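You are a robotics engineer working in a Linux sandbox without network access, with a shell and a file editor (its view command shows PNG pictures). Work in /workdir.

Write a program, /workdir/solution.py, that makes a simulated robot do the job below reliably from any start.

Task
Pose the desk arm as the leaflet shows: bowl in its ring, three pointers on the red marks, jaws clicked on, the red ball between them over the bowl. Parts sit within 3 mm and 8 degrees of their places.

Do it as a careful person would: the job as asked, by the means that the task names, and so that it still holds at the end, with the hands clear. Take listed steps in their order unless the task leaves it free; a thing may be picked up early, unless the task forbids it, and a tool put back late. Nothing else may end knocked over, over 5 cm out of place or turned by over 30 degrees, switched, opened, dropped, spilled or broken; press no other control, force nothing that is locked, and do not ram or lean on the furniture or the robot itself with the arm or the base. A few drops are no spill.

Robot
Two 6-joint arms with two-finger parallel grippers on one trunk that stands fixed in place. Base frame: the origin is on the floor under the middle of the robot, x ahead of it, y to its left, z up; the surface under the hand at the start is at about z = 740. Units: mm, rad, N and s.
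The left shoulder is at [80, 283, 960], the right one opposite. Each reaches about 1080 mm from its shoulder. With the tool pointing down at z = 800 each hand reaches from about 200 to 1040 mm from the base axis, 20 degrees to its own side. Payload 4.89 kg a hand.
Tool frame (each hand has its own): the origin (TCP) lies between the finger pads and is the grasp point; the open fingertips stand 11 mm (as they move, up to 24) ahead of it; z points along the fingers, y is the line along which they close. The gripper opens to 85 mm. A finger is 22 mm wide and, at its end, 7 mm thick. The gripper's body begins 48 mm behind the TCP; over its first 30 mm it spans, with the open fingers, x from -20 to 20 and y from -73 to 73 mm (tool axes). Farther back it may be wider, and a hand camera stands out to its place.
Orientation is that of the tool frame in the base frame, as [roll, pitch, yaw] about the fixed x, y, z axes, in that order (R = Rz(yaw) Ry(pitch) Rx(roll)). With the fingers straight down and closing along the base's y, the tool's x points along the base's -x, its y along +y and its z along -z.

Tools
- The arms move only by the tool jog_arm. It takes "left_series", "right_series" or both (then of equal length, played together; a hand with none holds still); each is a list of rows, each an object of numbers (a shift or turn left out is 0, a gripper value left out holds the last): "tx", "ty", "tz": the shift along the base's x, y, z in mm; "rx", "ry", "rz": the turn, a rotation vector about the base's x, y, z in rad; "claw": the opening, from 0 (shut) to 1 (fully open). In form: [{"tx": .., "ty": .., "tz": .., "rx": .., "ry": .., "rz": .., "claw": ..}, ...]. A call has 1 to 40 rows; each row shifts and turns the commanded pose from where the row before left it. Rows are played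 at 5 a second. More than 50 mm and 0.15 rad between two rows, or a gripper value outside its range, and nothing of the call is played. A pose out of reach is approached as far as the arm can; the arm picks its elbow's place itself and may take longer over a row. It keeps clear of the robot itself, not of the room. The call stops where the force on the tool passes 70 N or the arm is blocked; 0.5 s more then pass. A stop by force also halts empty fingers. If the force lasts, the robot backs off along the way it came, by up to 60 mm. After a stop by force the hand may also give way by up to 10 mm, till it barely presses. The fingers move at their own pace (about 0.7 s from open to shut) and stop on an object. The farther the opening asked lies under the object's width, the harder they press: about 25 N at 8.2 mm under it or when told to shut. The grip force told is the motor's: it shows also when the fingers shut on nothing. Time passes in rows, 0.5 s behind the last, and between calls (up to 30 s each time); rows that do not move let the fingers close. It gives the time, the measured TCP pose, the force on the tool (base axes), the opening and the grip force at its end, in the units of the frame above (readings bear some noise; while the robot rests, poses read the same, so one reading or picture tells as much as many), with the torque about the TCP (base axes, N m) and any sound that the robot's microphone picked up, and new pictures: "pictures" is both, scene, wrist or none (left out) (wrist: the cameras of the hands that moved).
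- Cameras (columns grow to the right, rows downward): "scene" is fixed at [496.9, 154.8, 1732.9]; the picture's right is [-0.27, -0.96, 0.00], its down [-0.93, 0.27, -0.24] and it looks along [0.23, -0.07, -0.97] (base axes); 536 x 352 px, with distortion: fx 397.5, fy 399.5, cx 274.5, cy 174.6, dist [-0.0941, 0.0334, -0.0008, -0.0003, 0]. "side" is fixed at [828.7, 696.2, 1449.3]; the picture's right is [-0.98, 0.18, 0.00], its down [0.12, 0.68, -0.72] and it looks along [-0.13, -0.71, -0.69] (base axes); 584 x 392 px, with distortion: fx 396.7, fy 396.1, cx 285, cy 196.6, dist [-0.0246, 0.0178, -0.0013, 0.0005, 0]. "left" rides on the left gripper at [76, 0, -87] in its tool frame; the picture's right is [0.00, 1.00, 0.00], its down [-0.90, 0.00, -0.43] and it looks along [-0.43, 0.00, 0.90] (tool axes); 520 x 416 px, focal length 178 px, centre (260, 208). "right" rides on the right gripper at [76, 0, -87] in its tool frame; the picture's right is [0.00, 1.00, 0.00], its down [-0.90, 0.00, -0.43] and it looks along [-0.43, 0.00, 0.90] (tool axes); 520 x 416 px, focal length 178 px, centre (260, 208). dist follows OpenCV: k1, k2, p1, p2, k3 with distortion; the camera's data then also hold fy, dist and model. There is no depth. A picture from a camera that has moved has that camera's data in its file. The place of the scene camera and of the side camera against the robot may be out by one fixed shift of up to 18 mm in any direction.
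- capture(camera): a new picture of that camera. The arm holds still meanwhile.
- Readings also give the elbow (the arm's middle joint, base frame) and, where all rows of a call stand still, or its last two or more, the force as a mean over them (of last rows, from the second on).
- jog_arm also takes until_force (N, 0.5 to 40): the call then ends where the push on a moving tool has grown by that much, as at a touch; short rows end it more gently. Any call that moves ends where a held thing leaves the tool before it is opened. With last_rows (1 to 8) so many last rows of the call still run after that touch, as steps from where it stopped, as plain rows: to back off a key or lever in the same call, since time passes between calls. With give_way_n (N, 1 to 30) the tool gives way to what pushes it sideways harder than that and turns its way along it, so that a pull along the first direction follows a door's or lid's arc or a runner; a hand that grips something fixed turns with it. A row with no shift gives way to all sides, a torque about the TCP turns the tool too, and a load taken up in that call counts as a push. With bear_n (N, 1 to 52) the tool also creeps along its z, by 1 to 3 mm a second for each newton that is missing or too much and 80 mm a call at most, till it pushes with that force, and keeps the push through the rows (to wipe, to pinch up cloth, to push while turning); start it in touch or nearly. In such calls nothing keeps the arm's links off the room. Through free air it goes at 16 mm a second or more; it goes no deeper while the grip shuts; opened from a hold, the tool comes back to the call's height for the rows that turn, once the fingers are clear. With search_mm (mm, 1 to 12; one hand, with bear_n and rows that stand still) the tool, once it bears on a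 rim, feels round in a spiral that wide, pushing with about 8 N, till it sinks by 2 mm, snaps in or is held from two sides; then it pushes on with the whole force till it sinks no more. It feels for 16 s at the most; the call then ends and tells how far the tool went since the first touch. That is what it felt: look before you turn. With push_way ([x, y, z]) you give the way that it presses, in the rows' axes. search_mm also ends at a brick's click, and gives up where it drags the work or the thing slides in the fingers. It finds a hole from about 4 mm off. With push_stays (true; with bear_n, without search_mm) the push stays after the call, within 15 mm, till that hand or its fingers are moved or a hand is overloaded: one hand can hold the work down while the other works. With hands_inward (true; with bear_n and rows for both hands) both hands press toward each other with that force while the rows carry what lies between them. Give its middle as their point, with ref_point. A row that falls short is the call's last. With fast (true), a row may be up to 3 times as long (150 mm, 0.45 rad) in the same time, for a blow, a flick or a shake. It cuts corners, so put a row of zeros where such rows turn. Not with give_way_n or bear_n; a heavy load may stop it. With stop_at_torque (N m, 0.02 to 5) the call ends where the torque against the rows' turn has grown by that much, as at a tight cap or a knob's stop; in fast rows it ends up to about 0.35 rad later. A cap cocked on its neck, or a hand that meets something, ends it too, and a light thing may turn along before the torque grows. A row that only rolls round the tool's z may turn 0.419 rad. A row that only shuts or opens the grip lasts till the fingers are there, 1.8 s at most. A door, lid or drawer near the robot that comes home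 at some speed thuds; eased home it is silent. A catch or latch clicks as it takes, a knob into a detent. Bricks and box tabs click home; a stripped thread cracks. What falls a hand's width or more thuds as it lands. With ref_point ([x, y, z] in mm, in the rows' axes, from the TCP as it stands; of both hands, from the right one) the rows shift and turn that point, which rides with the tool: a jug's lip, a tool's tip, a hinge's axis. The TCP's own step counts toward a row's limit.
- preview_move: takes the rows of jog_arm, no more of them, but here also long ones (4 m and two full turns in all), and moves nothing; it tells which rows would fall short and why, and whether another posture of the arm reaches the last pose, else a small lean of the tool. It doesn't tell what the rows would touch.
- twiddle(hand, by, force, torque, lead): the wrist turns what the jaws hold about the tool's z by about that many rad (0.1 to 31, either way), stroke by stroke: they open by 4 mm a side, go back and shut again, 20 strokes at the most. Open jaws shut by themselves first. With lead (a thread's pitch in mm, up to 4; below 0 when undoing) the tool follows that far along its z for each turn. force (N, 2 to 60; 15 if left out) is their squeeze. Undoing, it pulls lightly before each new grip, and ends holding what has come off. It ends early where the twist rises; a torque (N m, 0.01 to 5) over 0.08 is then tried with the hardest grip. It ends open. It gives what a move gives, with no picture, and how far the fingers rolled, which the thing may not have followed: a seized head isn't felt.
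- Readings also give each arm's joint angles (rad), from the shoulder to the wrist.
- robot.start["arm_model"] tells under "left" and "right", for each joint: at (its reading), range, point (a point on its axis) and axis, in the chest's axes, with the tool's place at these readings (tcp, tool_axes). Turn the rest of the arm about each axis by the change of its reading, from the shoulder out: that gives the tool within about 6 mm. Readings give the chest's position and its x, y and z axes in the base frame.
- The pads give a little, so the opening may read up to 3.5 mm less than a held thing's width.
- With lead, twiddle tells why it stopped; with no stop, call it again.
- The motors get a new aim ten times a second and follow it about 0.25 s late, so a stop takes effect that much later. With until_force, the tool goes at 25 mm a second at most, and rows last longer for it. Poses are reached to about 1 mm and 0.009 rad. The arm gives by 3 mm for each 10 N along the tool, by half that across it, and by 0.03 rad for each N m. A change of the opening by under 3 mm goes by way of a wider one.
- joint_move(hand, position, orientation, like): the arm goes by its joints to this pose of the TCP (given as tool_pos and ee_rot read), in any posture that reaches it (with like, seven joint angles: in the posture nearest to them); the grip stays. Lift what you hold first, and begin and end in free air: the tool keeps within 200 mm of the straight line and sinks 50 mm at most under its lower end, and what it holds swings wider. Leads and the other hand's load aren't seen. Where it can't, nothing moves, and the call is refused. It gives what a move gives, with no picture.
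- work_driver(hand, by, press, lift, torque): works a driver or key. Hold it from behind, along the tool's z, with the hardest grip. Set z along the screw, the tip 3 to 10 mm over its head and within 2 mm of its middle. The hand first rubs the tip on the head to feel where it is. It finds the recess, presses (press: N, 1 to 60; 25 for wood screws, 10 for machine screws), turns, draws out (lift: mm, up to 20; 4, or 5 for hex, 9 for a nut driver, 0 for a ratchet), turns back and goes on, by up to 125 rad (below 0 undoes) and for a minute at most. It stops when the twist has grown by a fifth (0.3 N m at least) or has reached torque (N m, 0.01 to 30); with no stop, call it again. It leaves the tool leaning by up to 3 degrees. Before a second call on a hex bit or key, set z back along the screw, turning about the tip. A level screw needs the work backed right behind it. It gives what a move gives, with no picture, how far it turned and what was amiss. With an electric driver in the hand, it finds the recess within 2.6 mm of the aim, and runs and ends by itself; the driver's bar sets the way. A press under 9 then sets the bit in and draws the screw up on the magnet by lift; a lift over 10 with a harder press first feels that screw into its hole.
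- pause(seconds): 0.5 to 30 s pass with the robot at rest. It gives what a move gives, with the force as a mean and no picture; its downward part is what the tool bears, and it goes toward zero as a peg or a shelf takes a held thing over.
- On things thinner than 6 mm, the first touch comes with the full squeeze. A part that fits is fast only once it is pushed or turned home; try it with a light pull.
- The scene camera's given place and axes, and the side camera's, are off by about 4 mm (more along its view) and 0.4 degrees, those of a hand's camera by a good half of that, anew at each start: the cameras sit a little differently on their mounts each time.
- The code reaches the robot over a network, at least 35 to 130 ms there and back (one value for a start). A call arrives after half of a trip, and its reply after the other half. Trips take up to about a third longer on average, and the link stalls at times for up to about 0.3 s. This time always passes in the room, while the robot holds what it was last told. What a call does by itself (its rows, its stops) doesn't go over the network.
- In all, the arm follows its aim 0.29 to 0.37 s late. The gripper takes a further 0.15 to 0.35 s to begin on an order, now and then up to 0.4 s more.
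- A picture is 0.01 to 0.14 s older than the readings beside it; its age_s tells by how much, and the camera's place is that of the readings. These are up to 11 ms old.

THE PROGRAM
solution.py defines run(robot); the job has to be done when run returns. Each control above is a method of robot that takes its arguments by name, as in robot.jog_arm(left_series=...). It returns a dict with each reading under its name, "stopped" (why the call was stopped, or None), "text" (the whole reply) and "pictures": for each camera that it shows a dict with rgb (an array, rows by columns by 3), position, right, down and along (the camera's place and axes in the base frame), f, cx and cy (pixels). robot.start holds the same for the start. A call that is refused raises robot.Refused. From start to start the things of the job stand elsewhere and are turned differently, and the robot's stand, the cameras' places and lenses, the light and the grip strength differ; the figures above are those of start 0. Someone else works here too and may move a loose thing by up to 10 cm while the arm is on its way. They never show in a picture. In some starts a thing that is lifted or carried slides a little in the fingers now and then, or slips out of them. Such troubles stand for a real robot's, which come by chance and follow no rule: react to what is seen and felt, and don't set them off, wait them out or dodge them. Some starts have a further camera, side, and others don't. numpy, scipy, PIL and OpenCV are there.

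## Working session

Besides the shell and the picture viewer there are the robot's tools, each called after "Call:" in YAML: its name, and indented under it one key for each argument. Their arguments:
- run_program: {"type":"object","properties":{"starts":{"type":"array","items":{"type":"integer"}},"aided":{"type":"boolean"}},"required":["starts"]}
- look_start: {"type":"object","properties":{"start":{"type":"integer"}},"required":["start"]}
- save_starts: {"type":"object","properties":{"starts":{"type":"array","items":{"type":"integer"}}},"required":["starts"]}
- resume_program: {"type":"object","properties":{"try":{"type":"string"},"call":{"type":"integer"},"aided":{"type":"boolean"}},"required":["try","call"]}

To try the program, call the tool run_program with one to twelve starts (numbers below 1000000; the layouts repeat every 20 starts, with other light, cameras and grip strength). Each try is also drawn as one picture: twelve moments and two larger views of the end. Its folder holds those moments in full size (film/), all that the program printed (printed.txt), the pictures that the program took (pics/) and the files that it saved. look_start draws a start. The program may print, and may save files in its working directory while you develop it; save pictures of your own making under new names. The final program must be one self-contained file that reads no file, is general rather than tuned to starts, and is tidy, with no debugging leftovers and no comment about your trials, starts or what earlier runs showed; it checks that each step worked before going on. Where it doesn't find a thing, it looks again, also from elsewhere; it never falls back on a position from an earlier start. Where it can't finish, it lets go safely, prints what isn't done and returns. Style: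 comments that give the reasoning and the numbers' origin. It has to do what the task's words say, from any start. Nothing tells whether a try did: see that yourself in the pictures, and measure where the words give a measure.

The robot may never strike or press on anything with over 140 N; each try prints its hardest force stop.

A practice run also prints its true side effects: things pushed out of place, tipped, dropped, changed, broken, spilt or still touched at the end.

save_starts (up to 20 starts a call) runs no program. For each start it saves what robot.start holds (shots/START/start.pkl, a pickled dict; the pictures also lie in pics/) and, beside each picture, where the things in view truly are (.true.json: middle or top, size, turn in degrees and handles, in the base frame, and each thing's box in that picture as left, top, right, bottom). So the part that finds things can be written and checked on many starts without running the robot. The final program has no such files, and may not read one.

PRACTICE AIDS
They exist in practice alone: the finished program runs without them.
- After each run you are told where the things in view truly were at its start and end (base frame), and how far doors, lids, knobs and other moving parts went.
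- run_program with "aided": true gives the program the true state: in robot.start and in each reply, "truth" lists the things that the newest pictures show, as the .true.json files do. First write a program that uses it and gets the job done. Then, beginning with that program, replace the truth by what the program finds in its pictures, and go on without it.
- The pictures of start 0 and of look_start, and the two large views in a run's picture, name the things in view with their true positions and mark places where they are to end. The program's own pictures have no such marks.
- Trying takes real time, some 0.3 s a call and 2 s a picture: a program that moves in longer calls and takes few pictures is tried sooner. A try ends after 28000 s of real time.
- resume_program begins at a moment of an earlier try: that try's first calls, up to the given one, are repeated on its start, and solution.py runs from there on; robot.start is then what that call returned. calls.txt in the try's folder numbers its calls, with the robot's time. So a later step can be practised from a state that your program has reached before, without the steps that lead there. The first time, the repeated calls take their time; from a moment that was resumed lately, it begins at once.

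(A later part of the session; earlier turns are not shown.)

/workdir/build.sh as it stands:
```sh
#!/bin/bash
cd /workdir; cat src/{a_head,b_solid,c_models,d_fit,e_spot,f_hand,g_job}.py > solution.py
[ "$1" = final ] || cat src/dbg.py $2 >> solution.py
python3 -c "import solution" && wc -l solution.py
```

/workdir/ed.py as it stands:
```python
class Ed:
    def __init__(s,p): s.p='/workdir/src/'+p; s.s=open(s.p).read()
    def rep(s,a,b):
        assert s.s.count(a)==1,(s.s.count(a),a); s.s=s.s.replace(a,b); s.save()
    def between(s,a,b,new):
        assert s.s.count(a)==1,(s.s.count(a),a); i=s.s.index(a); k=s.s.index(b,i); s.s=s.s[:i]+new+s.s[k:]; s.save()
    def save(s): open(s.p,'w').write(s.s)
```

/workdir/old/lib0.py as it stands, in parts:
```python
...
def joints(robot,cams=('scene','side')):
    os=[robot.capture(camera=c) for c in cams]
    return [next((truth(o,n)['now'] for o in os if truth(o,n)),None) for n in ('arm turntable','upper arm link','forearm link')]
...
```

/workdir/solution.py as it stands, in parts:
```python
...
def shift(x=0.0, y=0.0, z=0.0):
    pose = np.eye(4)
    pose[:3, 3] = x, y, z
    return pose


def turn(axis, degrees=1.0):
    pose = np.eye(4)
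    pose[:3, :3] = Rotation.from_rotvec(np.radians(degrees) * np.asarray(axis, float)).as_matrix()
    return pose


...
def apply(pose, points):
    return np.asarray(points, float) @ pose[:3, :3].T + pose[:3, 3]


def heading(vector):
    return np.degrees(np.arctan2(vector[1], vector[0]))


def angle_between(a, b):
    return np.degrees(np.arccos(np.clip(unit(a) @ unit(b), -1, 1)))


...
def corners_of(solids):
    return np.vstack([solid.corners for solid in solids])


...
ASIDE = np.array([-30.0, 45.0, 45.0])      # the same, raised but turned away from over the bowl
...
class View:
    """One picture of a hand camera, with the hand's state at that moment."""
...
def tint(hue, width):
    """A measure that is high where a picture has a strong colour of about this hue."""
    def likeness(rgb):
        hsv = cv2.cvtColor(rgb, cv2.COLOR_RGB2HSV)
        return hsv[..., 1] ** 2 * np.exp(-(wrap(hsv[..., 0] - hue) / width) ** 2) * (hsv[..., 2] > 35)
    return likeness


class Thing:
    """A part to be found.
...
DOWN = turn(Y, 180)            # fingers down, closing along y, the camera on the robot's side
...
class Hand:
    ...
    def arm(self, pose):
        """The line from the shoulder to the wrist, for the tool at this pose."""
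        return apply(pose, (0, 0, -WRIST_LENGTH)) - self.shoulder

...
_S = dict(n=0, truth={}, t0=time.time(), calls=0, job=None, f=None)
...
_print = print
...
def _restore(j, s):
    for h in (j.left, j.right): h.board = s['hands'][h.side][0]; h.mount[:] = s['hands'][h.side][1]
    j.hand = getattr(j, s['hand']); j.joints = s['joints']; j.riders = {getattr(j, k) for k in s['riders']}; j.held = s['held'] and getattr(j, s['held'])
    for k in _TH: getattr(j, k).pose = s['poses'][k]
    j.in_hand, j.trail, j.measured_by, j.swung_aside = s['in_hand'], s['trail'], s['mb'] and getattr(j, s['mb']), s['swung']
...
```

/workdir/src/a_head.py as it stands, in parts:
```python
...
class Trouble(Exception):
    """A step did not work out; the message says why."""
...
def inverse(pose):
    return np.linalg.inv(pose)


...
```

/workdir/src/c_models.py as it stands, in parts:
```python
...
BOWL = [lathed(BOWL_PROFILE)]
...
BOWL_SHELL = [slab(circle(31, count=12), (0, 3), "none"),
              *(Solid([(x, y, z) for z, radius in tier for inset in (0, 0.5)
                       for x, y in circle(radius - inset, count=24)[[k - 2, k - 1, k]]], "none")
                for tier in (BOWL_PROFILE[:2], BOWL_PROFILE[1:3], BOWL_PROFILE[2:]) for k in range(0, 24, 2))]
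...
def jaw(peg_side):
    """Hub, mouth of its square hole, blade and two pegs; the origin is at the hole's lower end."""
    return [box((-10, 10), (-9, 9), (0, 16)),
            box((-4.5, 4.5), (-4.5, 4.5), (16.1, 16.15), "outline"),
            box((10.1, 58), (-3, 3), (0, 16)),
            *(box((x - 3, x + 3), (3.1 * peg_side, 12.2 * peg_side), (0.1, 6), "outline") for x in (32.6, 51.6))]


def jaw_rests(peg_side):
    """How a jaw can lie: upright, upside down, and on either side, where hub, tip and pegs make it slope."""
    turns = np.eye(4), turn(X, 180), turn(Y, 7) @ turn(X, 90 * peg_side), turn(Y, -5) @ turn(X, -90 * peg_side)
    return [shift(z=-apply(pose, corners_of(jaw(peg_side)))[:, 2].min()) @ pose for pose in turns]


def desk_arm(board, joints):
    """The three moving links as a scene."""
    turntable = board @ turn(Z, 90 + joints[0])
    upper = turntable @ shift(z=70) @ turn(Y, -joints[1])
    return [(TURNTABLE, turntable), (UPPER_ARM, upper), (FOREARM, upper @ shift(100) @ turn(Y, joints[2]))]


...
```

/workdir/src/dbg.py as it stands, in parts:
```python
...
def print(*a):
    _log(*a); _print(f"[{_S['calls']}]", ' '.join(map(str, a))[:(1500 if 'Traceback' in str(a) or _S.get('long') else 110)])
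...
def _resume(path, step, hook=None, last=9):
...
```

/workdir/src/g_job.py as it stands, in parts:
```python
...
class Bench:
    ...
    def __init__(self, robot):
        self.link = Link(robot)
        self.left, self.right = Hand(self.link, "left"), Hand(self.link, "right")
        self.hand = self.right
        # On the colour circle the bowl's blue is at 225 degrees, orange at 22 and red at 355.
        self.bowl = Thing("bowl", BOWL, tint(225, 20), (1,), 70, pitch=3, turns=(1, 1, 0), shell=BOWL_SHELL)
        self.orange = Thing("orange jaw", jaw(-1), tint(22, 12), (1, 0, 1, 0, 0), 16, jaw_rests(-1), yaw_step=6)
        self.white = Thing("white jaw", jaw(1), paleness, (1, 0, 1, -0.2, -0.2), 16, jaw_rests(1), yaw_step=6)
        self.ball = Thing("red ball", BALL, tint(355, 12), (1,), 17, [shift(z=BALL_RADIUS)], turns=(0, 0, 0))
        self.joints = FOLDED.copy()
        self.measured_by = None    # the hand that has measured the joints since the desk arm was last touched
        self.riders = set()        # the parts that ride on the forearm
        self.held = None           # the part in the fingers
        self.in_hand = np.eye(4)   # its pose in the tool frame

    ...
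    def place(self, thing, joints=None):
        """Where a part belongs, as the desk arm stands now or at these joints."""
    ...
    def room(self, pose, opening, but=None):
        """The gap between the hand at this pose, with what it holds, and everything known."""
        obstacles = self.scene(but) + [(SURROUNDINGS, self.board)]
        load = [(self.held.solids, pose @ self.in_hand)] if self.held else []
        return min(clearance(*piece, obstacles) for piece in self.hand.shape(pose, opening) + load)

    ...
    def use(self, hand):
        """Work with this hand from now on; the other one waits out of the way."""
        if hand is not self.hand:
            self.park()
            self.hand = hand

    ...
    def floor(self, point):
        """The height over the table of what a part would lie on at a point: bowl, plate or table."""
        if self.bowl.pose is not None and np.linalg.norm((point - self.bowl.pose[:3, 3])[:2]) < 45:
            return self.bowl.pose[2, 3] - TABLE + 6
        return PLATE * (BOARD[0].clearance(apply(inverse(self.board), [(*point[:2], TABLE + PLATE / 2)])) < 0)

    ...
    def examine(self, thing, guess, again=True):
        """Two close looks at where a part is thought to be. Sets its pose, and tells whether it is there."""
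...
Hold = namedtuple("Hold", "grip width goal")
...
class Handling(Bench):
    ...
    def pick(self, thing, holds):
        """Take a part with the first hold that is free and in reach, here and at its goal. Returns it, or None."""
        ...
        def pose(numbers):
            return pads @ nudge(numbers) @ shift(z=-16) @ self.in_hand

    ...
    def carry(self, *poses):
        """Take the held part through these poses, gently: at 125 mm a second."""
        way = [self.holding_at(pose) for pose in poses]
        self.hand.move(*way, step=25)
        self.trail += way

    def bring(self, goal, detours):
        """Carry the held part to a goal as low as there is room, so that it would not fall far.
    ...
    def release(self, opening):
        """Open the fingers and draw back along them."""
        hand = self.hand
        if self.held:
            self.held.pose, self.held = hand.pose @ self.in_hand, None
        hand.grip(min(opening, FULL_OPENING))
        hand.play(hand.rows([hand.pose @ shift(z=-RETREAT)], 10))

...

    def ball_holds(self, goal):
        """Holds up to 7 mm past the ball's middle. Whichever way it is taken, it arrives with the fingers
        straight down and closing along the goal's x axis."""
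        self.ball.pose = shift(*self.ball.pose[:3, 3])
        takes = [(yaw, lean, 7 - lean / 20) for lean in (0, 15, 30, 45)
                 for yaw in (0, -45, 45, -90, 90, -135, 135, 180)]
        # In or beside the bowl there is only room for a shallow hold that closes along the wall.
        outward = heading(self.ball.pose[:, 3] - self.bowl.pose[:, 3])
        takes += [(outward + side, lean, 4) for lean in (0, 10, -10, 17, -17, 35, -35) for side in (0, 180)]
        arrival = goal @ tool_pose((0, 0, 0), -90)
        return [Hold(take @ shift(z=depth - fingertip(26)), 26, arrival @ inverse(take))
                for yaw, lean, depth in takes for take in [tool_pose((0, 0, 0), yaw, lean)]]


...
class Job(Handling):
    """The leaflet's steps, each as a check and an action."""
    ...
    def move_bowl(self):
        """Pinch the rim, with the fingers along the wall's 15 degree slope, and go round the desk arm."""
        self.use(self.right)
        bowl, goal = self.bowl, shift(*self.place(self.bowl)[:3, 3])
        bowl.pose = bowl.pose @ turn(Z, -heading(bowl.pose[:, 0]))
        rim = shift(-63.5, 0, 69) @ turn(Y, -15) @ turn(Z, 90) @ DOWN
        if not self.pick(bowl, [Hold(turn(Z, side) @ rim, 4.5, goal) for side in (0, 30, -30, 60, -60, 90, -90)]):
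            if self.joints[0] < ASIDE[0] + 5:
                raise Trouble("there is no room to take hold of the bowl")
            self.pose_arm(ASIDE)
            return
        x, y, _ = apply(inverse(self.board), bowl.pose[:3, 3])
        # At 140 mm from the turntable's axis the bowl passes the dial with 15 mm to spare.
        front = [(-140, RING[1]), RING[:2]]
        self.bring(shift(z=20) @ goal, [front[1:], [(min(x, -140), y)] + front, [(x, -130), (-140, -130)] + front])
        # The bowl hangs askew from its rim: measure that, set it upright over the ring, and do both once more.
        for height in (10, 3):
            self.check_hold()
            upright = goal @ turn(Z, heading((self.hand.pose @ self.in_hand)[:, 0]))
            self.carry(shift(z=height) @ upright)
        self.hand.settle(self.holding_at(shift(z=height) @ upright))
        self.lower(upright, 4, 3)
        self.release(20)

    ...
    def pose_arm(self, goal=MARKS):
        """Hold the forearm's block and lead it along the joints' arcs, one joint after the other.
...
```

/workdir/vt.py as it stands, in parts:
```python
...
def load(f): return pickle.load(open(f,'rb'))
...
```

View /workdir/runs/032_start116/film.png

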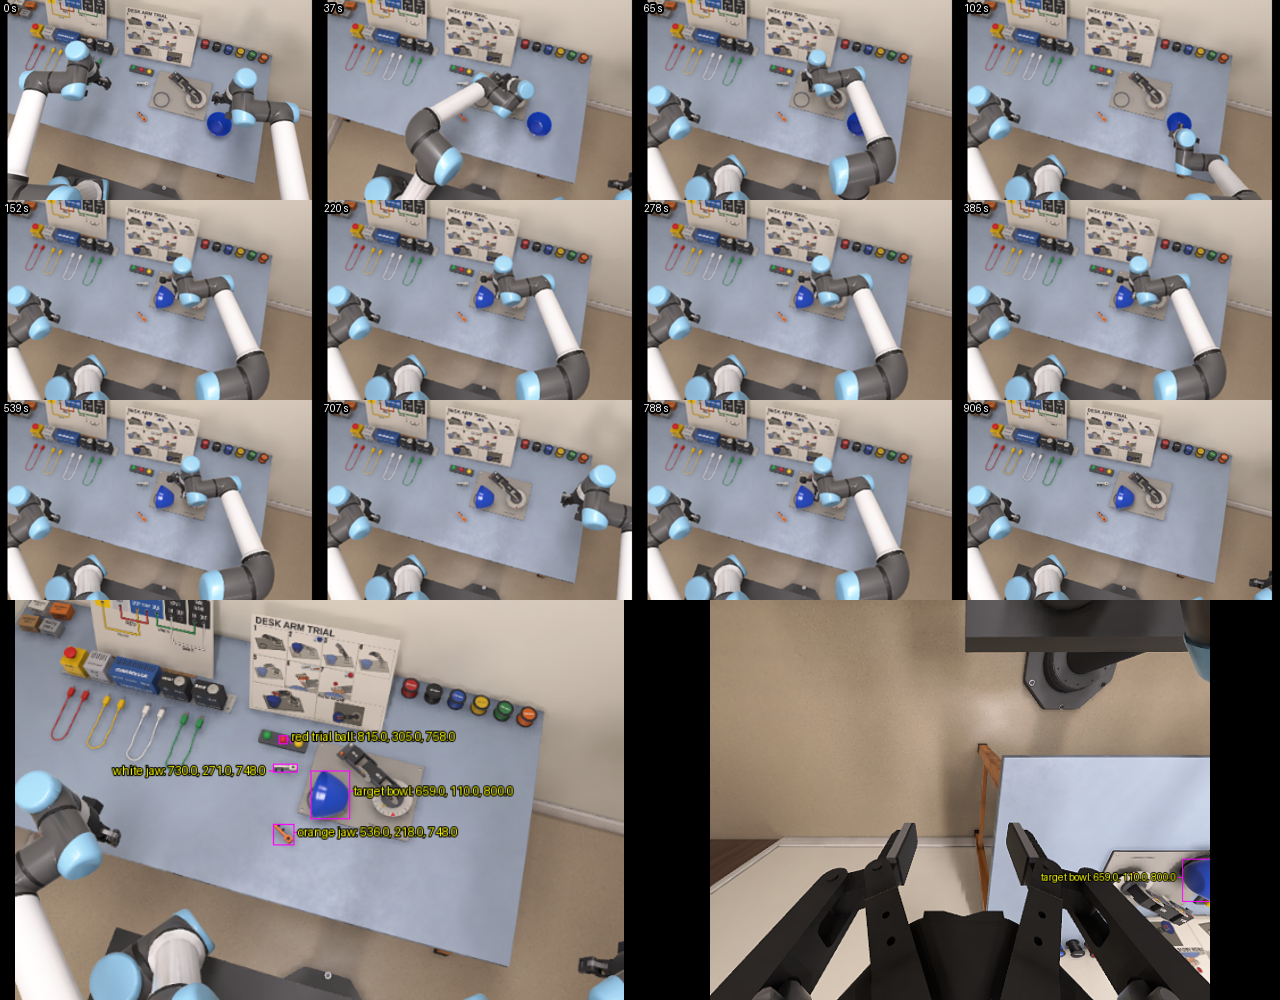

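```bash
cd /workdir; awk -F'[[ ]' '{n=$2+0; if (n>=40 && n<=118) print}' runs/032_start116/log.txt | cut -c1-230 | head -90
```

```text
[48 t82]   fit examine [12, 13] [-3.25  0.93  0.36  0.08  0.5  -0.  ] 0.93 
[48 t82] examine bowl True [ 588.75 -205.9   740.36] rpy [0.1 0.5 0. ] | rel [ -74.98 -342.01   -8.56] rpy [ 0.1  0.5 -0.1] | true [590.0, -205.0, 778.0] 80.0 0
[48 t82] bowl_placed False 
[48 t82] STATE move_bowl 
[52 t91]   fit check_still_there [14] [ 0.31 -0.08  0.43 -0.04 -0.22 -0.  ] 0.83 
[54 t94]   fit check_still_there [15] [ 0.12  0.04  0.67  0.03 -0.4   0.  ] 0.82 
[60 t102] pick bowl  [  0.7  -42.07  83.38] rpy [-180.   -15.6  -89.7] op 5.5
[60 t102] STATE bring 
[62 t108] bring  
[62 t108] STATE check_hold 
[63 t108]   fit check_hold [16] [12.37 -0.18 -1.96 -1.03 -6.27  6.34] 0.33 
[63 t108]   fit check_hold [16] [ 1.14 -0.05 -0.91 -0.28 -0.95  0.98] 0.22 
[63 t108]   fit check_hold [16] [ 1.79  0.44  3.83  1.93 -2.49  1.27] 0.22 
[63 t108]   fit check_hold [16] [ 0.15 -0.01  4.78 -0.33 -0.74  0.09] 0.11 
[63 t108]   fit check_hold [16] [11.71  0.53 -5.23 -1.83 -2.41  3.16] 0.34 
[63 t108]   fit check_hold [16] [ 7.1   0.79  0.06  0.44 -0.55  1.37] 0.20 
[63 t108]   fit check_hold [16] [-3.87 -0.06 -0.48 -0.    1.01  0.94] 0.21 
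[63 t108]   fit check_hold [16] [-4.74 -0.    0.21  0.1   0.13  0.29] 0.21 
[63 t108]   fit check_hold [16] [ 7.94  0.44 15.78  1.6  -9.14  6.42] 0.15 
[63 t108]   fit check_hold [16] [ 0.05 -0.02 11.94  0.54  0.19  0.12] 0.06 
[63 t108]   fit check_hold [16] [ 5.99  0.53 -1.53 -0.36  7.47  5.44] 0.31 
[63 t108]   fit check_hold [16] [ 0.21 -0.01 -0.14 -0.29  9.1   0.05] 0.17 
[63 t108]   fit check_hold [16] [  2.7    0.84   0.12  -0.37 -10.73   2.31] 0.23 
[63 t108]   fit check_hold [16] [  0.75  -0.04  -0.21  -0.41 -10.22   0.88] 0.14 
[63 t108]   fit check_hold [16] [ 3.09  1.08 -3.23 -1.02 23.2   2.81] 0.26 
[63 t108]   fit check_hold [16] [-0.76  0.05  0.7  -0.03 22.04 -0.41] 0.15 
[63 t108]   fit check_hold [16] [  8.75   0.15   3.96  -0.9  -30.98   6.44] 0.28 
[63 t108]   fit check_hold [16] [  0.04  -0.14  -0.32   0.03 -20.97  -0.25] 0.16 
[63 t108] Trouble: the bowl does not sit right in the fingers
[64 t111]     jog_arm stopped in row 5 (right hand): the force on the tool changed by as much as was asked; the commanded pose now lies on the row's line, as far along as the tool got []
[66 t115] STATE bowl_placed 
[72 t125]   fit examine [17, 18] [ 7.19  1.32 -1.29  0.61 -3.82 -0.  ] 0.19 
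[72 t125]   fit examine [17, 18] [ 3.36  0.32  0.41 -0.23 -2.16  0.  ] 0.15 
[72 t125]   fit examine [17, 18] [-1.01 -4.98  0.24 -6.1   0.84  0.  ] 0.24 
[72 t125]   fit examine [17, 18] [ 1.23 -1.05 -0.76 -1.1  -0.42  0.  ] 0.23 
[72 t125]   fit examine [17, 18] [ 0.04  0.65 -3.4   1.8   0.69 -0.  ] 0.27 
[72 t125]   fit examine [17, 18] [-0.48  1.11 -1.56  1.46  0.37  0.  ] 0.25 
[72 t125] examine bowl False  | true [659.0, 110.0, 800.0] 71.0 70
[81 t138]   fit examine [20, 21] [ 1.17  3.39 -2.47 -0.23  1.17  0.  ] 0.30 
[81 t138]   fit examine [20, 21] [ 0.42 -0.42  1.05  0.13 -0.76 -0.  ] 0.09 
[81 t138]   fit examine [20, 21] [-0.75 -1.11 -2.38  0.23  1.28  0.  ] 0.29 
[81 t138]   fit examine [20, 21] [-0.61 -1.21 -2.18  0.05  1.06  0.  ] 0.31 
[81 t138]   fit examine [20, 21] [ 3.53  5.1  -2.89  4.16 -2.65 -0.  ] 0.24 
[81 t138]   fit examine [20, 21] [ 1.26  5.19 -1.22  3.71 -0.58  0.  ] 0.23 
[81 t138] examine bowl False  | true [659.0, 110.0, 800.0] 71.0 70
[90 t152]   fit examine [23, 24] [ 0.35  0.56 -2.11  0.52  0.74 -0.  ] 0.12 
[90 t152]   fit examine [23, 24] [-0.08  0.42 -0.32  0.95  0.36 -0.  ] 0.13 
[90 t152]   fit examine [23, 24] [ 0.03 -0.26 -1.17  1.9   1.16  0.  ] 0.28 
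[90 t152]   fit examine [23, 24] [-1.46 -0.46  1.    1.1   1.22 -0.  ] 0.27 
[90 t152]   fit examine [23, 24] [-1.86  2.26 -2.01  1.46  1.62  0.  ] 0.28 
[90 t152]   fit examine [23, 24] [-1.03  2.63 -1.1   1.59  0.82 -0.  ] 0.27 
[90 t152] examine bowl False  | true [659.0, 110.0, 800.0] 71.0 70
[99 t165]   fit examine [26, 27] [-0.25  1.93 -1.73 -0.13  1.83 -0.  ] 0.27 
[99 t165]   fit examine [26, 27] [ 2.56 -0.96 -3.26 -2.63 -1.7   0.  ] 0.21 
[99 t165]   fit examine [26, 27] [ 1.07 -4.79 -0.65 -2.4  -1.42  0.  ] 0.25 
[99 t165]   fit examine [26, 27] [-1.63 -1.17 -1.24  1.17  1.55 -0.  ] 0.26 
[99 t165]   fit examine [26, 27] [-3.78  0.35 -2.07  0.13  2.1   0.  ] 0.28 
[99 t165]   fit examine [26, 27] [-0.24  1.4  -0.36  0.77 -0.46 -0.  ] 0.25 
[99 t165] examine bowl False  | true [659.0, 110.0, 800.0] 71.0 70
[108 t178]   fit examine [29, 30] [-0.44 -1.28 -1.66 -0.67  2.17 -0.  ] 0.29 
[108 t178]   fit examine [29, 30] [-1.87 -1.21 -0.93 -0.85  2.84  0.  ] 0.29 
[108 t178]   fit examine [29, 30] [-1.91 -3.12 -1.54 -0.54  1.85 -0.  ] 0.28 
[108 t178]   fit examine [29, 30] [-1.7  -2.9  -1.57 -0.31  1.75  0.  ] 0.28 
[108 t178]   fit examine [29, 30] [-2.59 -0.29 -2.22 -0.47  1.68  0.  ] 0.30 
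[108 t178]   fit examine [29, 30] [-2.58 -0.19 -1.58 -0.59  1.42 -0.  ] 0.28 
[108 t178] examine bowl False  | true [659.0, 110.0, 800.0] 71.0 70
[117 t192]   fit examine [32, 33] [-0.46 -1.28 -1.44  0.57  1.5  -0.  ] 0.21 
[117 t192]   fit examine [32, 33] [-2.66  0.03  1.28  0.66  1.63  0.  ] 0.19 
[117 t192]   fit examine [32, 33] [-0.7   1.88 -2.33  1.5   0.71  0.  ] 0.30 
[117 t192]   fit examine [32, 33] [-1.05  1.1  -1.48  0.7   0.84  0.  ] 0.29 
[117 t192]   fit examine [32, 33] [-2.43  4.28 -2.43  3.45  0.59 -0.  ] 0.27 
[117 t192]   fit examine [32, 33] [-1.09  2.47 -1.11  1.53 -0.16  0.  ] 0.30 
[117 t192] examine bowl False  | true [659.0, 110.0, 800.0] 71.0 70
[117 t192] Trouble: the bowl was not found
[117 t192] STATE bowl_placed 
```

```bash
cd /workdir; cat mont.py; cat dev.py | head -60; sed -n 55,68p runs/032_start116/calls.txt; ls runs/032_start116/film runs/032_start116/pics | head -40; python3 - <<'E'
import pickle,cv2,numpy as np
ims=[]
for n in (15,16,17,18):
    v=pickle.load(open(f'/workdir/runs/032_start116/v{n:03d}.pkl','rb')); ims.append(v['rgb'][...,::-1]); print(n,v['p'],v['opening'],v['truth'].get('target bowl'))
cv2.imwrite('/workdir/v/m116.png',np.vstack([np.hstack(ims[:2]),np.hstack(ims[2:])]))
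E
```

```text
import cv2,sys,numpy as np
def mont(files,cols,out,scale=1):
    ims=[cv2.imread(f) if isinstance(f,str) else f for f in files]
    ims=[cv2.resize(i,None,fx=scale,fy=scale,interpolation=cv2.INTER_CUBIC) for i in ims]
    h=max(i.shape[0] for i in ims); w=max(i.shape[1] for i in ims)
    rows=(len(ims)+cols-1)//cols
    M=np.zeros((rows*h,cols*w,3),np.uint8)
    for k,i in enumerate(ims):
        r,c=divmod(k,cols); M[r*h:r*h+i.shape[0],c*w:c*w+i.shape[1]]=i
    cv2.imwrite(out,M)
if __name__=='__main__':
    mont(sys.argv[4:],int(sys.argv[2]),sys.argv[1],float(sys.argv[3]))
for f in ('a_head','b_solid','c_models','d_fit','e_spot','f_hand'): exec(open(f'/workdir/src/{f}.py').read())
import pickle,glob,json,time
from mont import mont
np.set_printoptions(precision=2,suppress=True,linewidth=170)
def mkview(f,mount=None):
    p=pickle.load(open(f,'rb')); T=np.eye(4); T[:3,:3]=p['R']; T[:3,3]=p['p']; return View(p,T,p['opening'],p.get('mount',np.zeros(6)) if mount is None else mount)
def overlay(view,scene,camera=None,s=3,crop=None,fitted=None):
    camera=view.camera if camera is None else camera
    e=Edges(view,camera,scene,fitted or len(scene),2)
    im=cv2.resize((255*(view.rgb.clip(0,255)/255)**.7).astype(np.uint8)[...,::-1].copy(),None,fx=s,fy=s,interpolation=cv2.INTER_CUBIC)
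    px=e.found-e.offset[:,None]*e.normal
    for p,o,w in zip(px,e.offset,e.weight):
        c=(0,255,0) if abs(o)<.5 and w>.15 else (0,255,255) if abs(o)<1 and w>.15 else (0,0,255) if w>.15 else (255,0,255)
        cv2.circle(im,tuple(int(v) for v in ((p+.5)*s-.5)*16),16,c,-1,cv2.LINE_AA,4)
    if crop: im=im[crop[1]*s:crop[3]*s,crop[0]*s:crop[2]*s]
    return im
def truths(s):
    t=json.load(open(glob.glob(f'/workdir/shots/{s%20}/pics/*scene.true.json')[0])); t=t if isinstance(t,list) else t['things']
    return {o['name']:o for o in t}
55 95.4 s jog_arm
56 96.7 s jog_arm
57 97.9 s jog_arm
58 99.2 s jog_arm
59 100.5 s jog_arm
60 102.3 s jog_arm
61 102.5 s preview_move
62 108.2 s jog_arm
63 108.3 s capture
64 111.2 s jog_arm
65 112.8 s jog_arm
66 114.9 s jog_arm
67 115.0 s preview_move
68 119.9 s jog_arm
runs/032_start116/film:
00_0s.png
01_37s.png
02_65s.png
03_102s.png
04_152s.png
05_220s.png
06_278s.png
07_385s.png
08_539s.png
09_707s.png
10_788s.png
11_906s.png

runs/032_start116/pics:
000_left.json
000_left.png
000_right.json
000_right.png
000_scene.json
000_scene.png
000_side.json
000_side.png
007_left.json
007_left.png
011_left.json
011_left.png
015_left.json
015_left.png
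018_left.json
018_left.png
023_left.json
023_left.png
026_left.json
026_left.png
035_right.json
035_right.png
038_right.json
038_right.png
042_right.json
15 [ 525.4 -205.9  810.7] 26.1 {'name': 'target bowl', 'centre': [590.0, -205.0, 778.0], 'size': [134.0, 131.0, 77.0], 'yaw': 80.0, 'tilt': 0, 'foot_top_z': [740.0, 817.0]}
16 [598.5 136.7 838.9] 3.6 {'name': 'target bowl', 'centre': [662.0, 93.0, 803.0], 'size': [134.0, 131.0, 77.0], 'yaw': 70.0, 'tilt': 51, 'foot_top_z': [720.0, 887.0]}
17 [652.  138.  978.7] 19.9 {'name': 'target bowl', 'centre': [659.0, 110.0, 800.0], 'size': [134.0, 131.0, 77.0], 'yaw': 71.0, 'tilt': 70, 'foot_top_z': [713.0, 886.0]}
18 [661.8  63.6 963.5] 19.9 {'name': 'target bowl', 'centre': [659.0, 110.0, 800.0], 'size': [134.0, 131.0, 77.0], 'yaw': 71.0, 'tilt': 70, 'foot_top_z': [713.0, 886.0]}
```

View /workdir/v/m116.png

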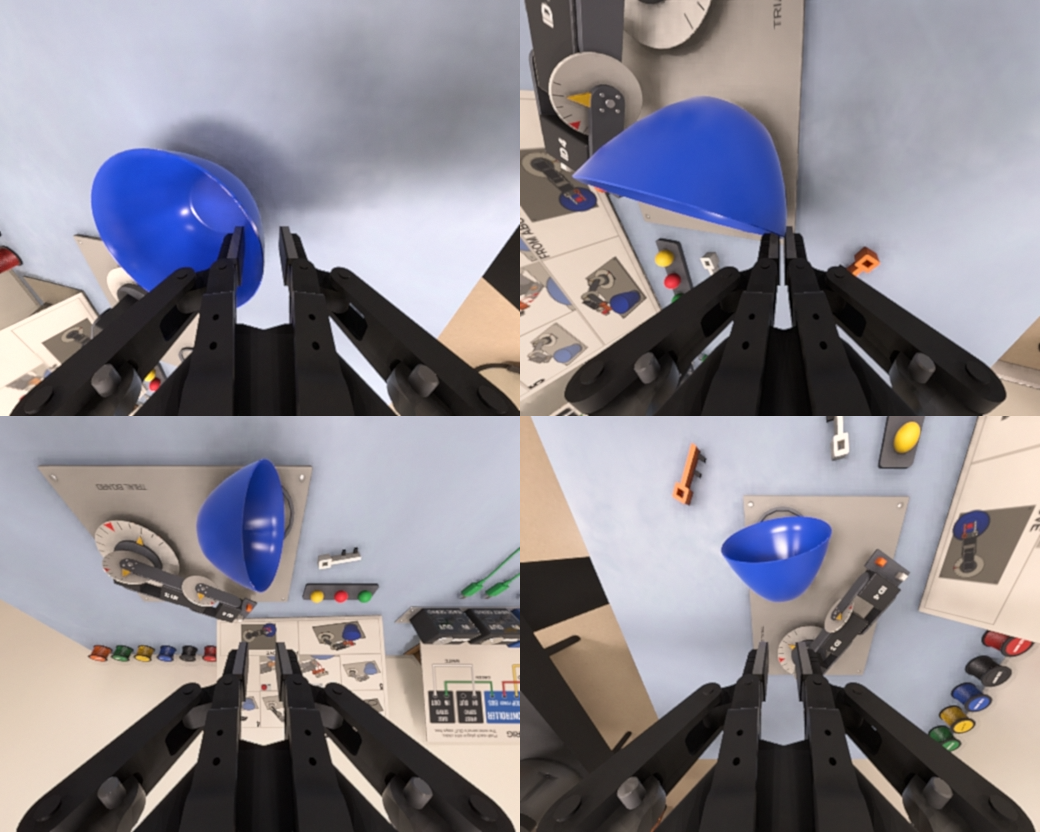

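```bash
cd /workdir; cat t29.py | head -50; cat src/x3.py; cat queue.txt; grep -n "examine bowl\|fit examine" runs/032_start116/log.txt | awk '/fit examine/{k=$5 $6; if(k!=p) printf "%s ", k; p=k}' | cut -c1-400; echo; awk -F'[[ ]' '{n=$2+0; if (n>=50 && n<=75) print}' runs/032_start110/log.txt | cut -c1-200
```

```text
import solution as S, numpy as np, pickle, time, sys
from solution import *
class R: start=pickle.load(open('shots/0/start.pkl','rb'))
j=Job(R())
p=pickle.load(open(sys.argv[1],'rb')); T=np.eye(4); T[:3,:3]=p['R']; T[:3,3]=p['p']; v=View(p,T,p['opening'],p['mount']); v.n=0
S._restore(j,p['state']); Hand.pose=T; Hand.opening=p['opening']; Hand.look=lambda s:v
try: j.check_hold(); S._print((T@j.in_hand@shift(z=38))[:3,3])
except Trouble as e: S._print(e)
_run3 = run
def run(robot):
    lines = open('/workdir/queue.txt').read().splitlines(); open('/workdir/queue.txt', 'w').write('\n'.join(lines[1:]))
    _print(lines[0]); exec(lines[0]); _run3(robot)
[12,13] [17,18] [20,21] [23,24] [26,27] [29,30] [32,33] [35,36] [38,39] [41,42] [44,45] [47,48] [50,51] [53,54] [56,57] [59,60] [62,63] [65,66] [68,69] [71,72] [74,75] [77,78] [80,81] [83,84] [86,87] [89,90] [92,93] [95,96] [98,99] [101,102] [104,105] [107,108] [110,111] [113,114] [116,117] [119,120] [122,123] [125,126] [128,129] [131,132] [134,135] [137,138] [140,141] [143,144] [146,147] [149,150

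[52 t95]   fit check_still_there [14] [ 0.32 -0.11  0.48 -0.03 -0.31  0.  ] 0.84 
[54 t98]   fit check_still_there [15] [ 0.3  -0.19  0.92 -0.08 -0.5  -0.  ] 0.86 
[55 t100] pick bowl  [ -0.16 -42.16  84.7 ] rpy [-179.8  -15.4  -89.9] op 4.2
[55 t100] STATE bring 
[57 t103]     jog_arm stopped in row 14 (right hand): the held thing left the tool; the commanded pose is now the measured one []
[57 t103] Trouble: the right hand ended 333 mm from its aim: stopped in row 14 (right hand): the held thing left the tool; the commanded pose is now the measured one
[59 t107] STATE bowl_placed 
[65 t118]   fit examine [16, 17] [ 2.92 -1.49  5.05  1.5  -0.45 -0.  ] 0.10 
[65 t118]   fit examine [16, 17] [ 0.13  0.25 -1.45  0.12  0.31 -0.  ] 0.03 
[65 t118]   fit examine [16, 17] [-0.1   2.03 -0.82 -0.    0.19  0.  ] 0.96 
[71 t128]   fit examine [18, 19] [-0.66  0.29  0.53 -0.14  0.34 -0.  ] 0.96 
[71 t128] examine bowl True [ 612.22 -302.05  739.71] rpy [-0.1  0.5 -0. ] | rel [ -50.83 -388.97   -8.88] rpy [-0.1  0.5  0. ] | true [613.0, -302.0, 778.0] 118.0 0
[71 t128] examine bowl True [ 612.22 -302.05  739.71] rpy [-0.1  0.5 -0. ] | rel [ -50.83 -388.97   -8.88] rpy [-0.1  0.5  0. ] | true [613.0, -302.0, 778.0] 118.0 0
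[71 t128] bowl_placed False 
[71 t128] STATE move_bowl 
[75 t137]   fit check_still_there [20] [ 0.1   0.12  0.61 -0.06 -0.33  0.  ] 0.78 
```

```bash
cd /workdir; cat > /tmp/e3.py <<'E'
import sys; sys.path.insert(0,'/workdir')
from ed import Ed
c=Ed('c_models.py')
c.between('def jaw_rests','def desk_arm','''def resting(solids, *turns):
    """The poses of a part that lies on the plane z = 0, turned in these ways."""
    return [shift(z=-apply(pose, corners_of(solids))[:, 2].min()) @ pose for pose in turns]


def jaw_rests(peg_side):
    """How a jaw can lie: upright, upside down, and on either side, where hub, tip and pegs make it slope."""
    return resting(jaw(peg_side), np.eye(4), turn(X, 180),
                   turn(Y, 7) @ turn(X, 90 * peg_side), turn(Y, -5) @ turn(X, -90 * peg_side))


''')
g=Ed('g_job.py')
g.rep('''        self.bowl = Thing("bowl", BOWL, tint(225, 20), (1,), 70, pitch=3, turns=(1, 1, 0), shell=BOWL_SHELL)
''','''        self.bowl = Thing("bowl", BOWL, tint(225, 20), (1,), 70, resting(BOWL, np.eye(4), turn(Y, 68)), yaw_step=15,
                          pitch=3, turns=(1, 1, 0), shell=BOWL_SHELL)
''')
E
python3 /tmp/e3.py; ./build.sh
cat > t31.py <<'E'
import solution as S, numpy as np, pickle, time, sys, re
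from solution import *
class R: start=pickle.load(open('shots/0/start.pkl','rb'))
j=Job(R()); d=sys.argv[1]
def mk(n):
    p=pickle.load(open(f'{d}/v{n:03d}.pkl','rb')); T=np.eye(4); T[:3,:3]=p['R']; T[:3,3]=p['p']; v=View(p,T,p['opening'],p['mount']); v.n=n; v.st=p['state']; v.tr=p['truth'].get('target bowl'); return v
for a in sys.argv[2:]:
    a=int(a); vs=[mk(a),mk(a+1)]; S._restore(j,vs[0].st); g=j.bowl.pose; j.look_at=lambda *a:vs
    t=time.time(); S._S['calls']=a; ok=j.examine(j.bowl,g,again=False)
    S._print(a,ok,None if not ok else ((j.bowl.pose@shift(z=38))[:3,3],angle_between(j.bowl.pose[:3,2],Z).round(1),heading(j.bowl.pose[:,2]).round()),vs[1].tr['centre'],vs[1].tr['tilt'],round(time.time()-t,1))
E
python3 t31.py runs/032_start116 12 17 20 23 26 29 32 35 38; grep "fit ex" log.txt | cut -c1-120 | head -50
```

```text
1438 solution.py
12 True (array([ 589.08, -205.96,  778.36]), np.float64(0.5), np.float64(-10.0)) [590.0, -205.0, 778.0] 0 0.2
17 True (array([659.12, 108.91, 799.95]), np.float64(69.0), np.float64(100.0)) [659.0, 110.0, 800.0] 70 2.3
20 True (array([659.41, 109.27, 799.76]), np.float64(69.0), np.float64(100.0)) [659.0, 110.0, 800.0] 70 2.6
23 True (array([659.21, 109.06, 800.36]), np.float64(68.9), np.float64(100.0)) [659.0, 110.0, 800.0] 70 1.6
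26 True (array([659.09, 109.21, 799.64]), np.float64(69.2), np.float64(100.0)) [659.0, 110.0, 800.0] 70 1.6
29 True (array([659.23, 109.14, 800.15]), np.float64(69.1), np.float64(100.0)) [659.0, 110.0, 800.0] 70 1.6
32 True (array([658.77, 109.44, 800.53]), np.float64(69.3), np.float64(100.0)) [659.0, 110.0, 800.0] 70 1.5
35 True (array([659.2 , 108.95, 800.52]), np.float64(68.8), np.float64(100.0)) [659.0, 110.0, 800.0] 70 1.6
38 True (array([658.96, 108.86, 800.82]), np.float64(69.0), np.float64(100.0)) [659.0, 110.0, 800.0] 70 1.6
[12 t0]   fit examine [12, 13] [-3.25  0.93  0.36  0.08  0.5  -0.  ] 0.93 
[17 t0]   fit examine [17, 18] [ 7.19  1.32 -1.29  0.61 -3.82 -0.  ] 0.19 
[17 t0]   fit examine [17, 18] [ 3.36  0.32  0.41 -0.23 -2.16  0.  ] 0.15 
[17 t0]   fit examine [17, 18] [-1.01 -4.98  0.24 -6.1   0.84  0.  ] 0.24 
[17 t0]   fit examine [17, 18] [ 1.23 -1.05 -0.76 -1.1  -0.42  0.  ] 0.23 
[17 t0]   fit examine [17, 18] [ 0.41  0.89 -2.73  1.97 -0.36 -0.  ] 0.28 
[17 t0]   fit examine [17, 18] [-0.12  1.62 -0.93  1.64 -0.28 -0.  ] 0.27 
[17 t0]   fit examine [17, 18] [-0.33  4.15  0.51  4.27  1.09  0.  ] 0.84 
[17 t0]   fit examine [17, 18] [-0.36  4.16  0.53  4.28  1.1   0.  ] 0.85 
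[17 t0]   fit examine [17, 18] [-1.26  1.28  1.1   0.7   3.71 -0.  ] 0.21 
[17 t0]   fit examine [17, 18] [ 1.65  1.12  0.49  1.26 -0.91 -0.  ] 0.18 
[17 t0]   fit examine [17, 18] [-0.06 -9.    2.18 -9.65  0.64 -0.  ] 0.92 
[20 t0]   fit examine [20, 21] [ 1.17  3.39 -2.47 -0.23  1.17  0.  ] 0.30 
[20 t0]   fit examine [20, 21] [ 0.42 -0.42  1.05  0.13 -0.76 -0.  ] 0.09 
[20 t0]   fit examine [20, 21] [-0.75 -1.11 -2.38  0.23  1.28  0.  ] 0.29 
[20 t0]   fit examine [20, 21] [-0.61 -1.21 -2.18  0.05  1.06  0.  ] 0.31 
[20 t0]   fit examine [20, 21] [ 4.04  1.89 -1.81  0.14 -3.68 -0.  ] 0.23 
[20 t0]   fit examine [20, 21] [ 3.66  3.51 -1.9   2.84 -2.17  0.  ] 0.22 
[20 t0]   fit examine [20, 21] [ 0.71  6.23  3.26  4.5   0.95 -0.  ] 0.83 
[20 t0]   fit examine [20, 21] [ 2.86  3.29  0.25  2.18  0.42 -0.  ] 0.76 
[20 t0]   fit examine [20, 21] [ 0.59  1.9   1.86  3.43 -0.96  0.  ] 0.24 
[20 t0]   fit examine [20, 21] [ 0.62  0.18  0.64 -0.24 -0.73  0.  ] 0.20 
[20 t0]   fit examine [20, 21] [ 1.05 -9.78  4.45 -9.39  0.68  0.  ] 0.84 
[20 t0]   fit examine [20, 21] [ 3.15 -5.61  1.71 -5.64 -0.71 -0.  ] 0.50 
[20 t0]   fit examine [20, 21] [ 0.96  1.43 -2.77  1.66  3.31  0.  ] 0.27 
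[20 t0]   fit examine [20, 21] [-1.02 -0.08  0.33  0.57 -0.12 -0.  ] 0.23 
[23 t0]   fit examine [23, 24] [ 0.35  0.56 -2.11  0.52  0.74 -0.  ] 0.12 
[23 t0]   fit examine [23, 24] [-0.08  0.42 -0.32  0.95  0.36 -0.  ] 0.13 
[23 t0]   fit examine [23, 24] [ 0.03 -0.26 -1.17  1.9   1.16  0.  ] 0.28 
[23 t0]   fit examine [23, 24] [-1.46 -0.46  1.    1.1   1.22 -0.  ] 0.27 
[23 t0]   fit examine [23, 24] [-0.25  1.1  -1.34 -0.03  0.04  0.  ] 0.28 
[23 t0]   fit examine [23, 24] [-0.58  2.15 -1.42  1.06  0.4   0.  ] 0.28 
[23 t0]   fit examine [23, 24] [-0.33  6.21  2.56  4.42  0.87 -0.  ] 0.91 
[26 t0]   fit examine [26, 27] [-0.25  1.93 -1.73 -0.13  1.83 -0.  ] 0.27 
[26 t0]   fit examine [26, 27] [ 2.56 -0.96 -3.26 -2.63 -1.7   0.  ] 0.21 
[26 t0]   fit examine [26, 27] [ 1.07 -4.79 -0.65 -2.4  -1.42  0.  ] 0.25 
[26 t0]   fit examine [26, 27] [-1.63 -1.17 -1.24  1.17  1.55 -0.  ] 0.26 
[26 t0]   fit examine [26, 27] [-1.76  0.89 -1.22  0.11  0.56  0.  ] 0.25 
[26 t0]   fit examine [26, 27] [-0.08  1.87 -0.14  0.96 -0.53  0.  ] 0.24 
[26 t0]   fit examine [26, 27] [-0.27  4.8   1.19  4.36  1.12 -0.  ] 0.87 
[29 t0]   fit examine [29, 30] [-0.44 -1.28 -1.66 -0.67  2.17 -0.  ] 0.29 
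[29 t0]   fit examine [29, 30] [-1.87 -1.21 -0.93 -0.85  2.84  0.  ] 0.29 
[29 t0]   fit examine [29, 30] [-1.91 -3.12 -1.54 -0.54  1.85 -0.  ] 0.28 
[29 t0]   fit examine [29, 30] [-1.7  -2.9  -1.57 -0.31  1.75  0.  ] 0.28 
[29 t0]   fit examine [29, 30] [-2.75  0.73 -1.67  0.09  1.75  0.  ] 0.28 
[29 t0]   fit examine [29, 30] [-1.31  1.34 -0.89  0.56  0.7   0.  ] 0.27 
[29 t0]   fit examine [29, 30] [-0.69  4.47  1.33  4.36  1.    0.  ] 0.87 
[32 t0]   fit examine [32, 33] [-0.46 -1.28 -1.44  0.57  1.5  -0.  ] 0.21 
[32 t0]   fit examine [32, 33] [-2.66  0.03  1.28  0.66  1.63  0.  ] 0.19 
[32 t0]   fit examine [32, 33] [-0.7   1.88 -2.33  1.5   0.71  0.  ] 0.30 
```

```bash
cd /workdir; cat > /tmp/e4.py <<'E'
import sys; sys.path.insert(0,'/workdir')
from ed import Ed
g=Ed('g_job.py')
g.rep('yaw_step=15,','yaw_step=10,')
g.rep('''red at 355.
''','''red at 355.
        # Tipped over, the bowl lies on its wall, with its axis 68 degrees from upright.
''')
g.rep('''    def ball_holds(self, goal):
''','''    def bowl_holds(self, goal):
        """Pinches of the rim, with the fingers along the wall's 15 degree slope.

        They begin on the robot's side or, if the bowl lies tipped, where the rim is highest. Farther down
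        a tipped rim the fingers come slantwise, to keep the hand off the table.
        """
        bowl = self.bowl
        tipped = angle_between(bowl.pose[:3, 2], Z) > 25
        bowl.pose = bowl.pose @ turn(Z, heading(-bowl.pose[2] if tipped else bowl.pose[0]))
        rim, sides = shift(-63.5, 0, 69) @ turn(Y, -15) @ turn(Z, 90) @ DOWN, (0, 30, -30, 60, -60, 90, -90)
        if not tipped:
            return [Hold(turn(Z, side) @ rim, 4.5, goal) for side in sides]
        return [Hold(turn(Z, side) @ rim @ turn(Y, side / 2) @ shift(z=-abs(side) / 15), 4.5, goal @ turn(Z, -side))
                for side in sides]

    def ball_holds(self, goal):
''')
g.between('''        """Pinch the rim, with the fingers along the wall's 15 degree slope, and go''','''            if self.joints[0] < ASIDE''','''        """Carry the bowl round the desk arm to its ring. If the desk arm is in the way, only turn that aside."""
        self.use(self.right)
        bowl, goal = self.bowl, shift(*self.place(self.bowl)[:3, 3])
        if not (hold := self.pick(bowl, self.bowl_holds(goal))):
''')
g.rep('''        self.bring(shift(z=20) @ goal, [front[1:], [(min(x, -140), y)] + front, [(x, -130), (-140, -130)] + front])
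''','''        self.bring(shift(z=20) @ hold.goal,
                   [front[1:], [(min(x, -140), y)] + front, [(x, -130), (-140, -130)] + front])
''')
E
python3 /tmp/e4.py; ./build.sh
cat > t32.py <<'E'
import solution as S, numpy as np, pickle, time, sys, re
from solution import *
class R: start=pickle.load(open('shots/0/start.pkl','rb'))
j=Job(R()); S._restore(j,pickle.load(open('runs/032_start116/s66.pkl','rb')))
goal=shift(*j.place(j.bowl)[:3,3])
for xy in ((-55,165),(-140,100),(-140,-60),(0,-180)):
  for yaw in range(0,360,45):
    P=turn(Z,yaw)@j.bowl.rests[1]; c=apply(P,(0,0,38)); p=apply(j.board,(*xy,0)); j.bowl.pose=None; P=shift(p[0]-c[0],p[1]-c[1],740+j.floor(p))@P@turn(Z,77)
    j.bowl.pose=P; hs=j.bowl_holds(goal); out=[]
    for h in hs:
        down=j.bowl.pose@h.grip
        r=min(j.room(q,26,but=j.bowl) for q in (down,down@shift(z=-45)))
        out.append(f"{angle_between(down[:3,2],-Z):.0f}/{r:.0f}/{j.room(h.goal@h.grip,12,but=j.bowl):.0f}/{np.linalg.norm(j.hand.arm(down@shift(z=-45))):.0f}")
    S._print(xy,yaw,*out)
j.bowl.pose=shift(600,0,740)@turn(Z,77); j.bowl_holds(goal); S._print(heading(j.bowl.pose[:,0]))
E
python3 t32.py
```

```text
1453 solution.py
(-55, 165) 0 53/-19/20/991 48/-1/20/979 48/-8/20/982 35/20/20/931 35/9/20/974 24/-1/20/852 24/20/20/987
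(-55, 165) 45 53/-12/20/1037 48/3/20/1025 48/6/20/1024 35/18/20/992 35/20/20/988 24/-8/20/957 24/20/20/945
(-55, 165) 90 53/20/20/974 48/20/20/967 48/20/20/963 35/20/20/964 35/20/20/914 24/20/20/985 24/20/20/831
(-55, 165) 135 53/20/20/823 48/20/20/825 48/20/20/819 35/20/20/856 35/20/20/780 24/20/20/927 24/20/20/697
(-55, 165) 180 53/20/20/648 48/20/20/660 48/20/20/655 35/20/20/714 35/20/20/654 24/20/20/804 24/20/20/631
(-55, 165) 225 53/20/20/572 48/20/20/587 48/20/20/588 35/20/20/626 35/20/20/632 24/20/20/675 24/3/20/692
(-55, 165) 270 53/20/20/673 48/20/20/678 48/20/20/684 35/20/20/669 35/17/20/736 24/20/20/633 24/-5/20/825
(-55, 165) 315 53/18/20/851 48/20/20/845 48/12/20/851 35/12/20/803 35/19/20/877 24/20/20/716 24/6/20/941
(-140, 100) 0 53/20/20/884 48/20/20/872 48/20/20/875 35/20/20/825 35/20/20/867 24/20/20/746 24/20/20/880
(-140, 100) 45 53/20/20/930 48/20/20/918 48/20/20/917 35/20/20/885 35/20/20/882 24/-9/20/850 24/20/20/840
(-140, 100) 90 53/20/20/870 48/20/20/863 48/20/20/859 35/20/20/859 35/20/20/811 24/20/20/879 24/20/20/729
(-140, 100) 135 53/20/20/724 48/20/20/725 48/20/20/719 35/20/20/754 35/20/20/679 24/20/20/823 24/20/20/594
(-140, 100) 180 53/20/20/547 48/20/20/559 48/20/20/554 35/20/20/612 35/20/20/550 24/20/20/702 24/20/20/525
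(-140, 100) 225 53/20/20/465 48/20/20/480 48/20/20/481 35/20/20/521 35/20/20/526 24/20/20/572 24/20/20/586
(-140, 100) 270 53/20/20/568 48/20/20/573 48/20/20/579 35/20/20/564 35/20/20/630 24/20/20/527 24/-9/20/720
(-140, 100) 315 53/20/20/746 48/20/20/740 48/20/20/746 35/20/20/698 35/20/20/771 24/20/20/610 24/20/20/835
(-140, -60) 0 53/20/20/812 48/20/20/800 48/20/20/802 35/20/20/755 35/20/20/786 24/20/20/687 24/20/20/784
(-140, -60) 45 53/20/20/830 48/20/20/819 48/20/20/818 35/20/20/793 35/20/20/778 24/20/20/772 24/20/20/725
(-140, -60) 90 53/20/20/749 48/20/20/743 48/20/20/738 35/20/20/746 35/20/20/690 24/0/20/778 24/20/20/604
(-140, -60) 135 53/20/20/590 48/20/20/593 48/20/20/587 35/20/20/629 35/20/20/553 24/20/20/705 24/20/20/475
(-140, -60) 180 53/20/20/421 48/20/20/434 48/20/20/430 35/20/20/490 35/20/20/439 24/20/20/577 24/20/20/436
(-140, -60) 225 53/20/20/383 48/20/20/397 48/20/20/399 35/20/20/426 35/20/20/452 24/20/20/457 24/20/20/528
(-140, -60) 270 53/20/20/525 48/20/20/526 48/20/20/532 35/20/20/504 35/20/20/577 24/20/20/445 24/20/20/663
(-140, -60) 315 53/20/20/698 48/20/20/690 48/20/20/695 35/20/20/644 35/20/20/710 24/20/20/554 24/-7/20/761
(0, -180) 0 53/20/20/911 48/20/20/899 48/20/20/900 35/20/20/858 35/20/20/875 24/20/20/802 24/20/20/854
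(0, -180) 45 53/20/20/895 48/20/20/885 48/20/20/883 35/20/20/868 35/20/20/838 24/20/20/865 24/20/20/769
(0, -180) 90 53/20/20/781 48/20/20/778 48/20/20/773 35/20/20/793 35/20/20/726 24/20/20/844 24/20/20/636
(0, -180) 135 53/20/20/606 48/20/20/614 48/20/20/608 35/20/20/659 35/20/20/585 24/9/20/746 24/20/20/527
(0, -180) 180 53/20/20/466 48/20/20/481 48/20/20/479 35/20/20/534 35/20/20/506 24/20/20/610 24/20/20/534
(0, -180) 225 53/20/20/496 48/20/20/506 48/20/20/510 35/20/20/517 35/20/20/565 24/20/20/517 24/20/20/651
(0, -180) 270 53/20/20/661 48/20/20/659 48/20/20/665 35/20/20/626 35/20/20/703 24/20/20/551 24/20/20/782
(0, -180) 315 53/20/20/824 48/20/20/814 48/20/20/819 35/20/20/766 35/20/20/824 24/20/20/678 24/20/20/859
6.395246274783452e-16
```

```bash
cd /workdir; cat > /tmp/e5.py <<'E'
import sys; sys.path.insert(0,'/workdir')
from ed import Ed
g=Ed('g_job.py')
g.between('''        self.use(self.right)
        bowl, goal =''','''        # At 140 mm''','''        for hand in (self.right, self.left):
            self.use(hand)
            goal = shift(*self.place(self.bowl)[:3, 3])
            if hold := self.pick(self.bowl, self.bowl_holds(goal)):
                break
        else:
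            if self.joints[0] < ASIDE[0] + 5:
                raise Trouble("there is no room to take hold of the bowl")
            self.pose_arm(ASIDE)
            return
        x, y, _ = apply(inverse(self.board), self.bowl.pose[:3, 3])
''')
E
python3 /tmp/e5.py
cat >> src/dbg.py <<'E'
def _tipper(xy, yaw):
    def hook(job):
        P = turn(Z, yaw) @ job.bowl.rests[1]; c = apply(P, (0, 0, 38)); p = apply(job.board, (*xy, 0)); b, job.bowl.pose = job.bowl.pose, None
        P = shift(p[0] - c[0], p[1] - c[1], 740 + job.floor(p) + 6) @ P; job.bowl.pose = b
        rim = job.bowl_holds(P)[0].grip
        hold = job.pick(job.bowl, [Hold(rim @ turn(Y, s / 2) @ shift(z=-abs(s) / 15), 4.5, P @ turn(Z, s)) for s in (0, 30, -30, 60, -60, 90, -90)])
        if not hold: raise Trouble('no hold to tip')
        job.carry(shift(z=110) @ job.bowl.pose, shift(z=130) @ hold.goal, hold.goal); job.release(24); _print('TIPPED')
        job.bowl.pose = job.place(job.bowl)
    return hook
E
./build.sh dev src/x3.py; for s in 116 114 119 104 100 102; do echo $s $(grep "STATE move_bowl" runs/032_start$s/log.txt | head -1); done
cat > queue.txt <<'E'
_resume('032_start116/s66.pkl', 1, None, 2)
_resume('032_start116/s48.pkl', 1, _tipper((-150,60), 0), 2)
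_resume('032_start116/s48.pkl', 1, _tipper((-160,100), 250), 2)
E
```

```text
1470 solution.py
116 [48 t82] STATE move_bowl
114 [48 t82] STATE move_bowl
119 [50 t83] STATE move_bowl
104 [49 t85] STATE move_bowl
100 [49 t88] STATE move_bowl
102 [52 t82] STATE move_bowl
```

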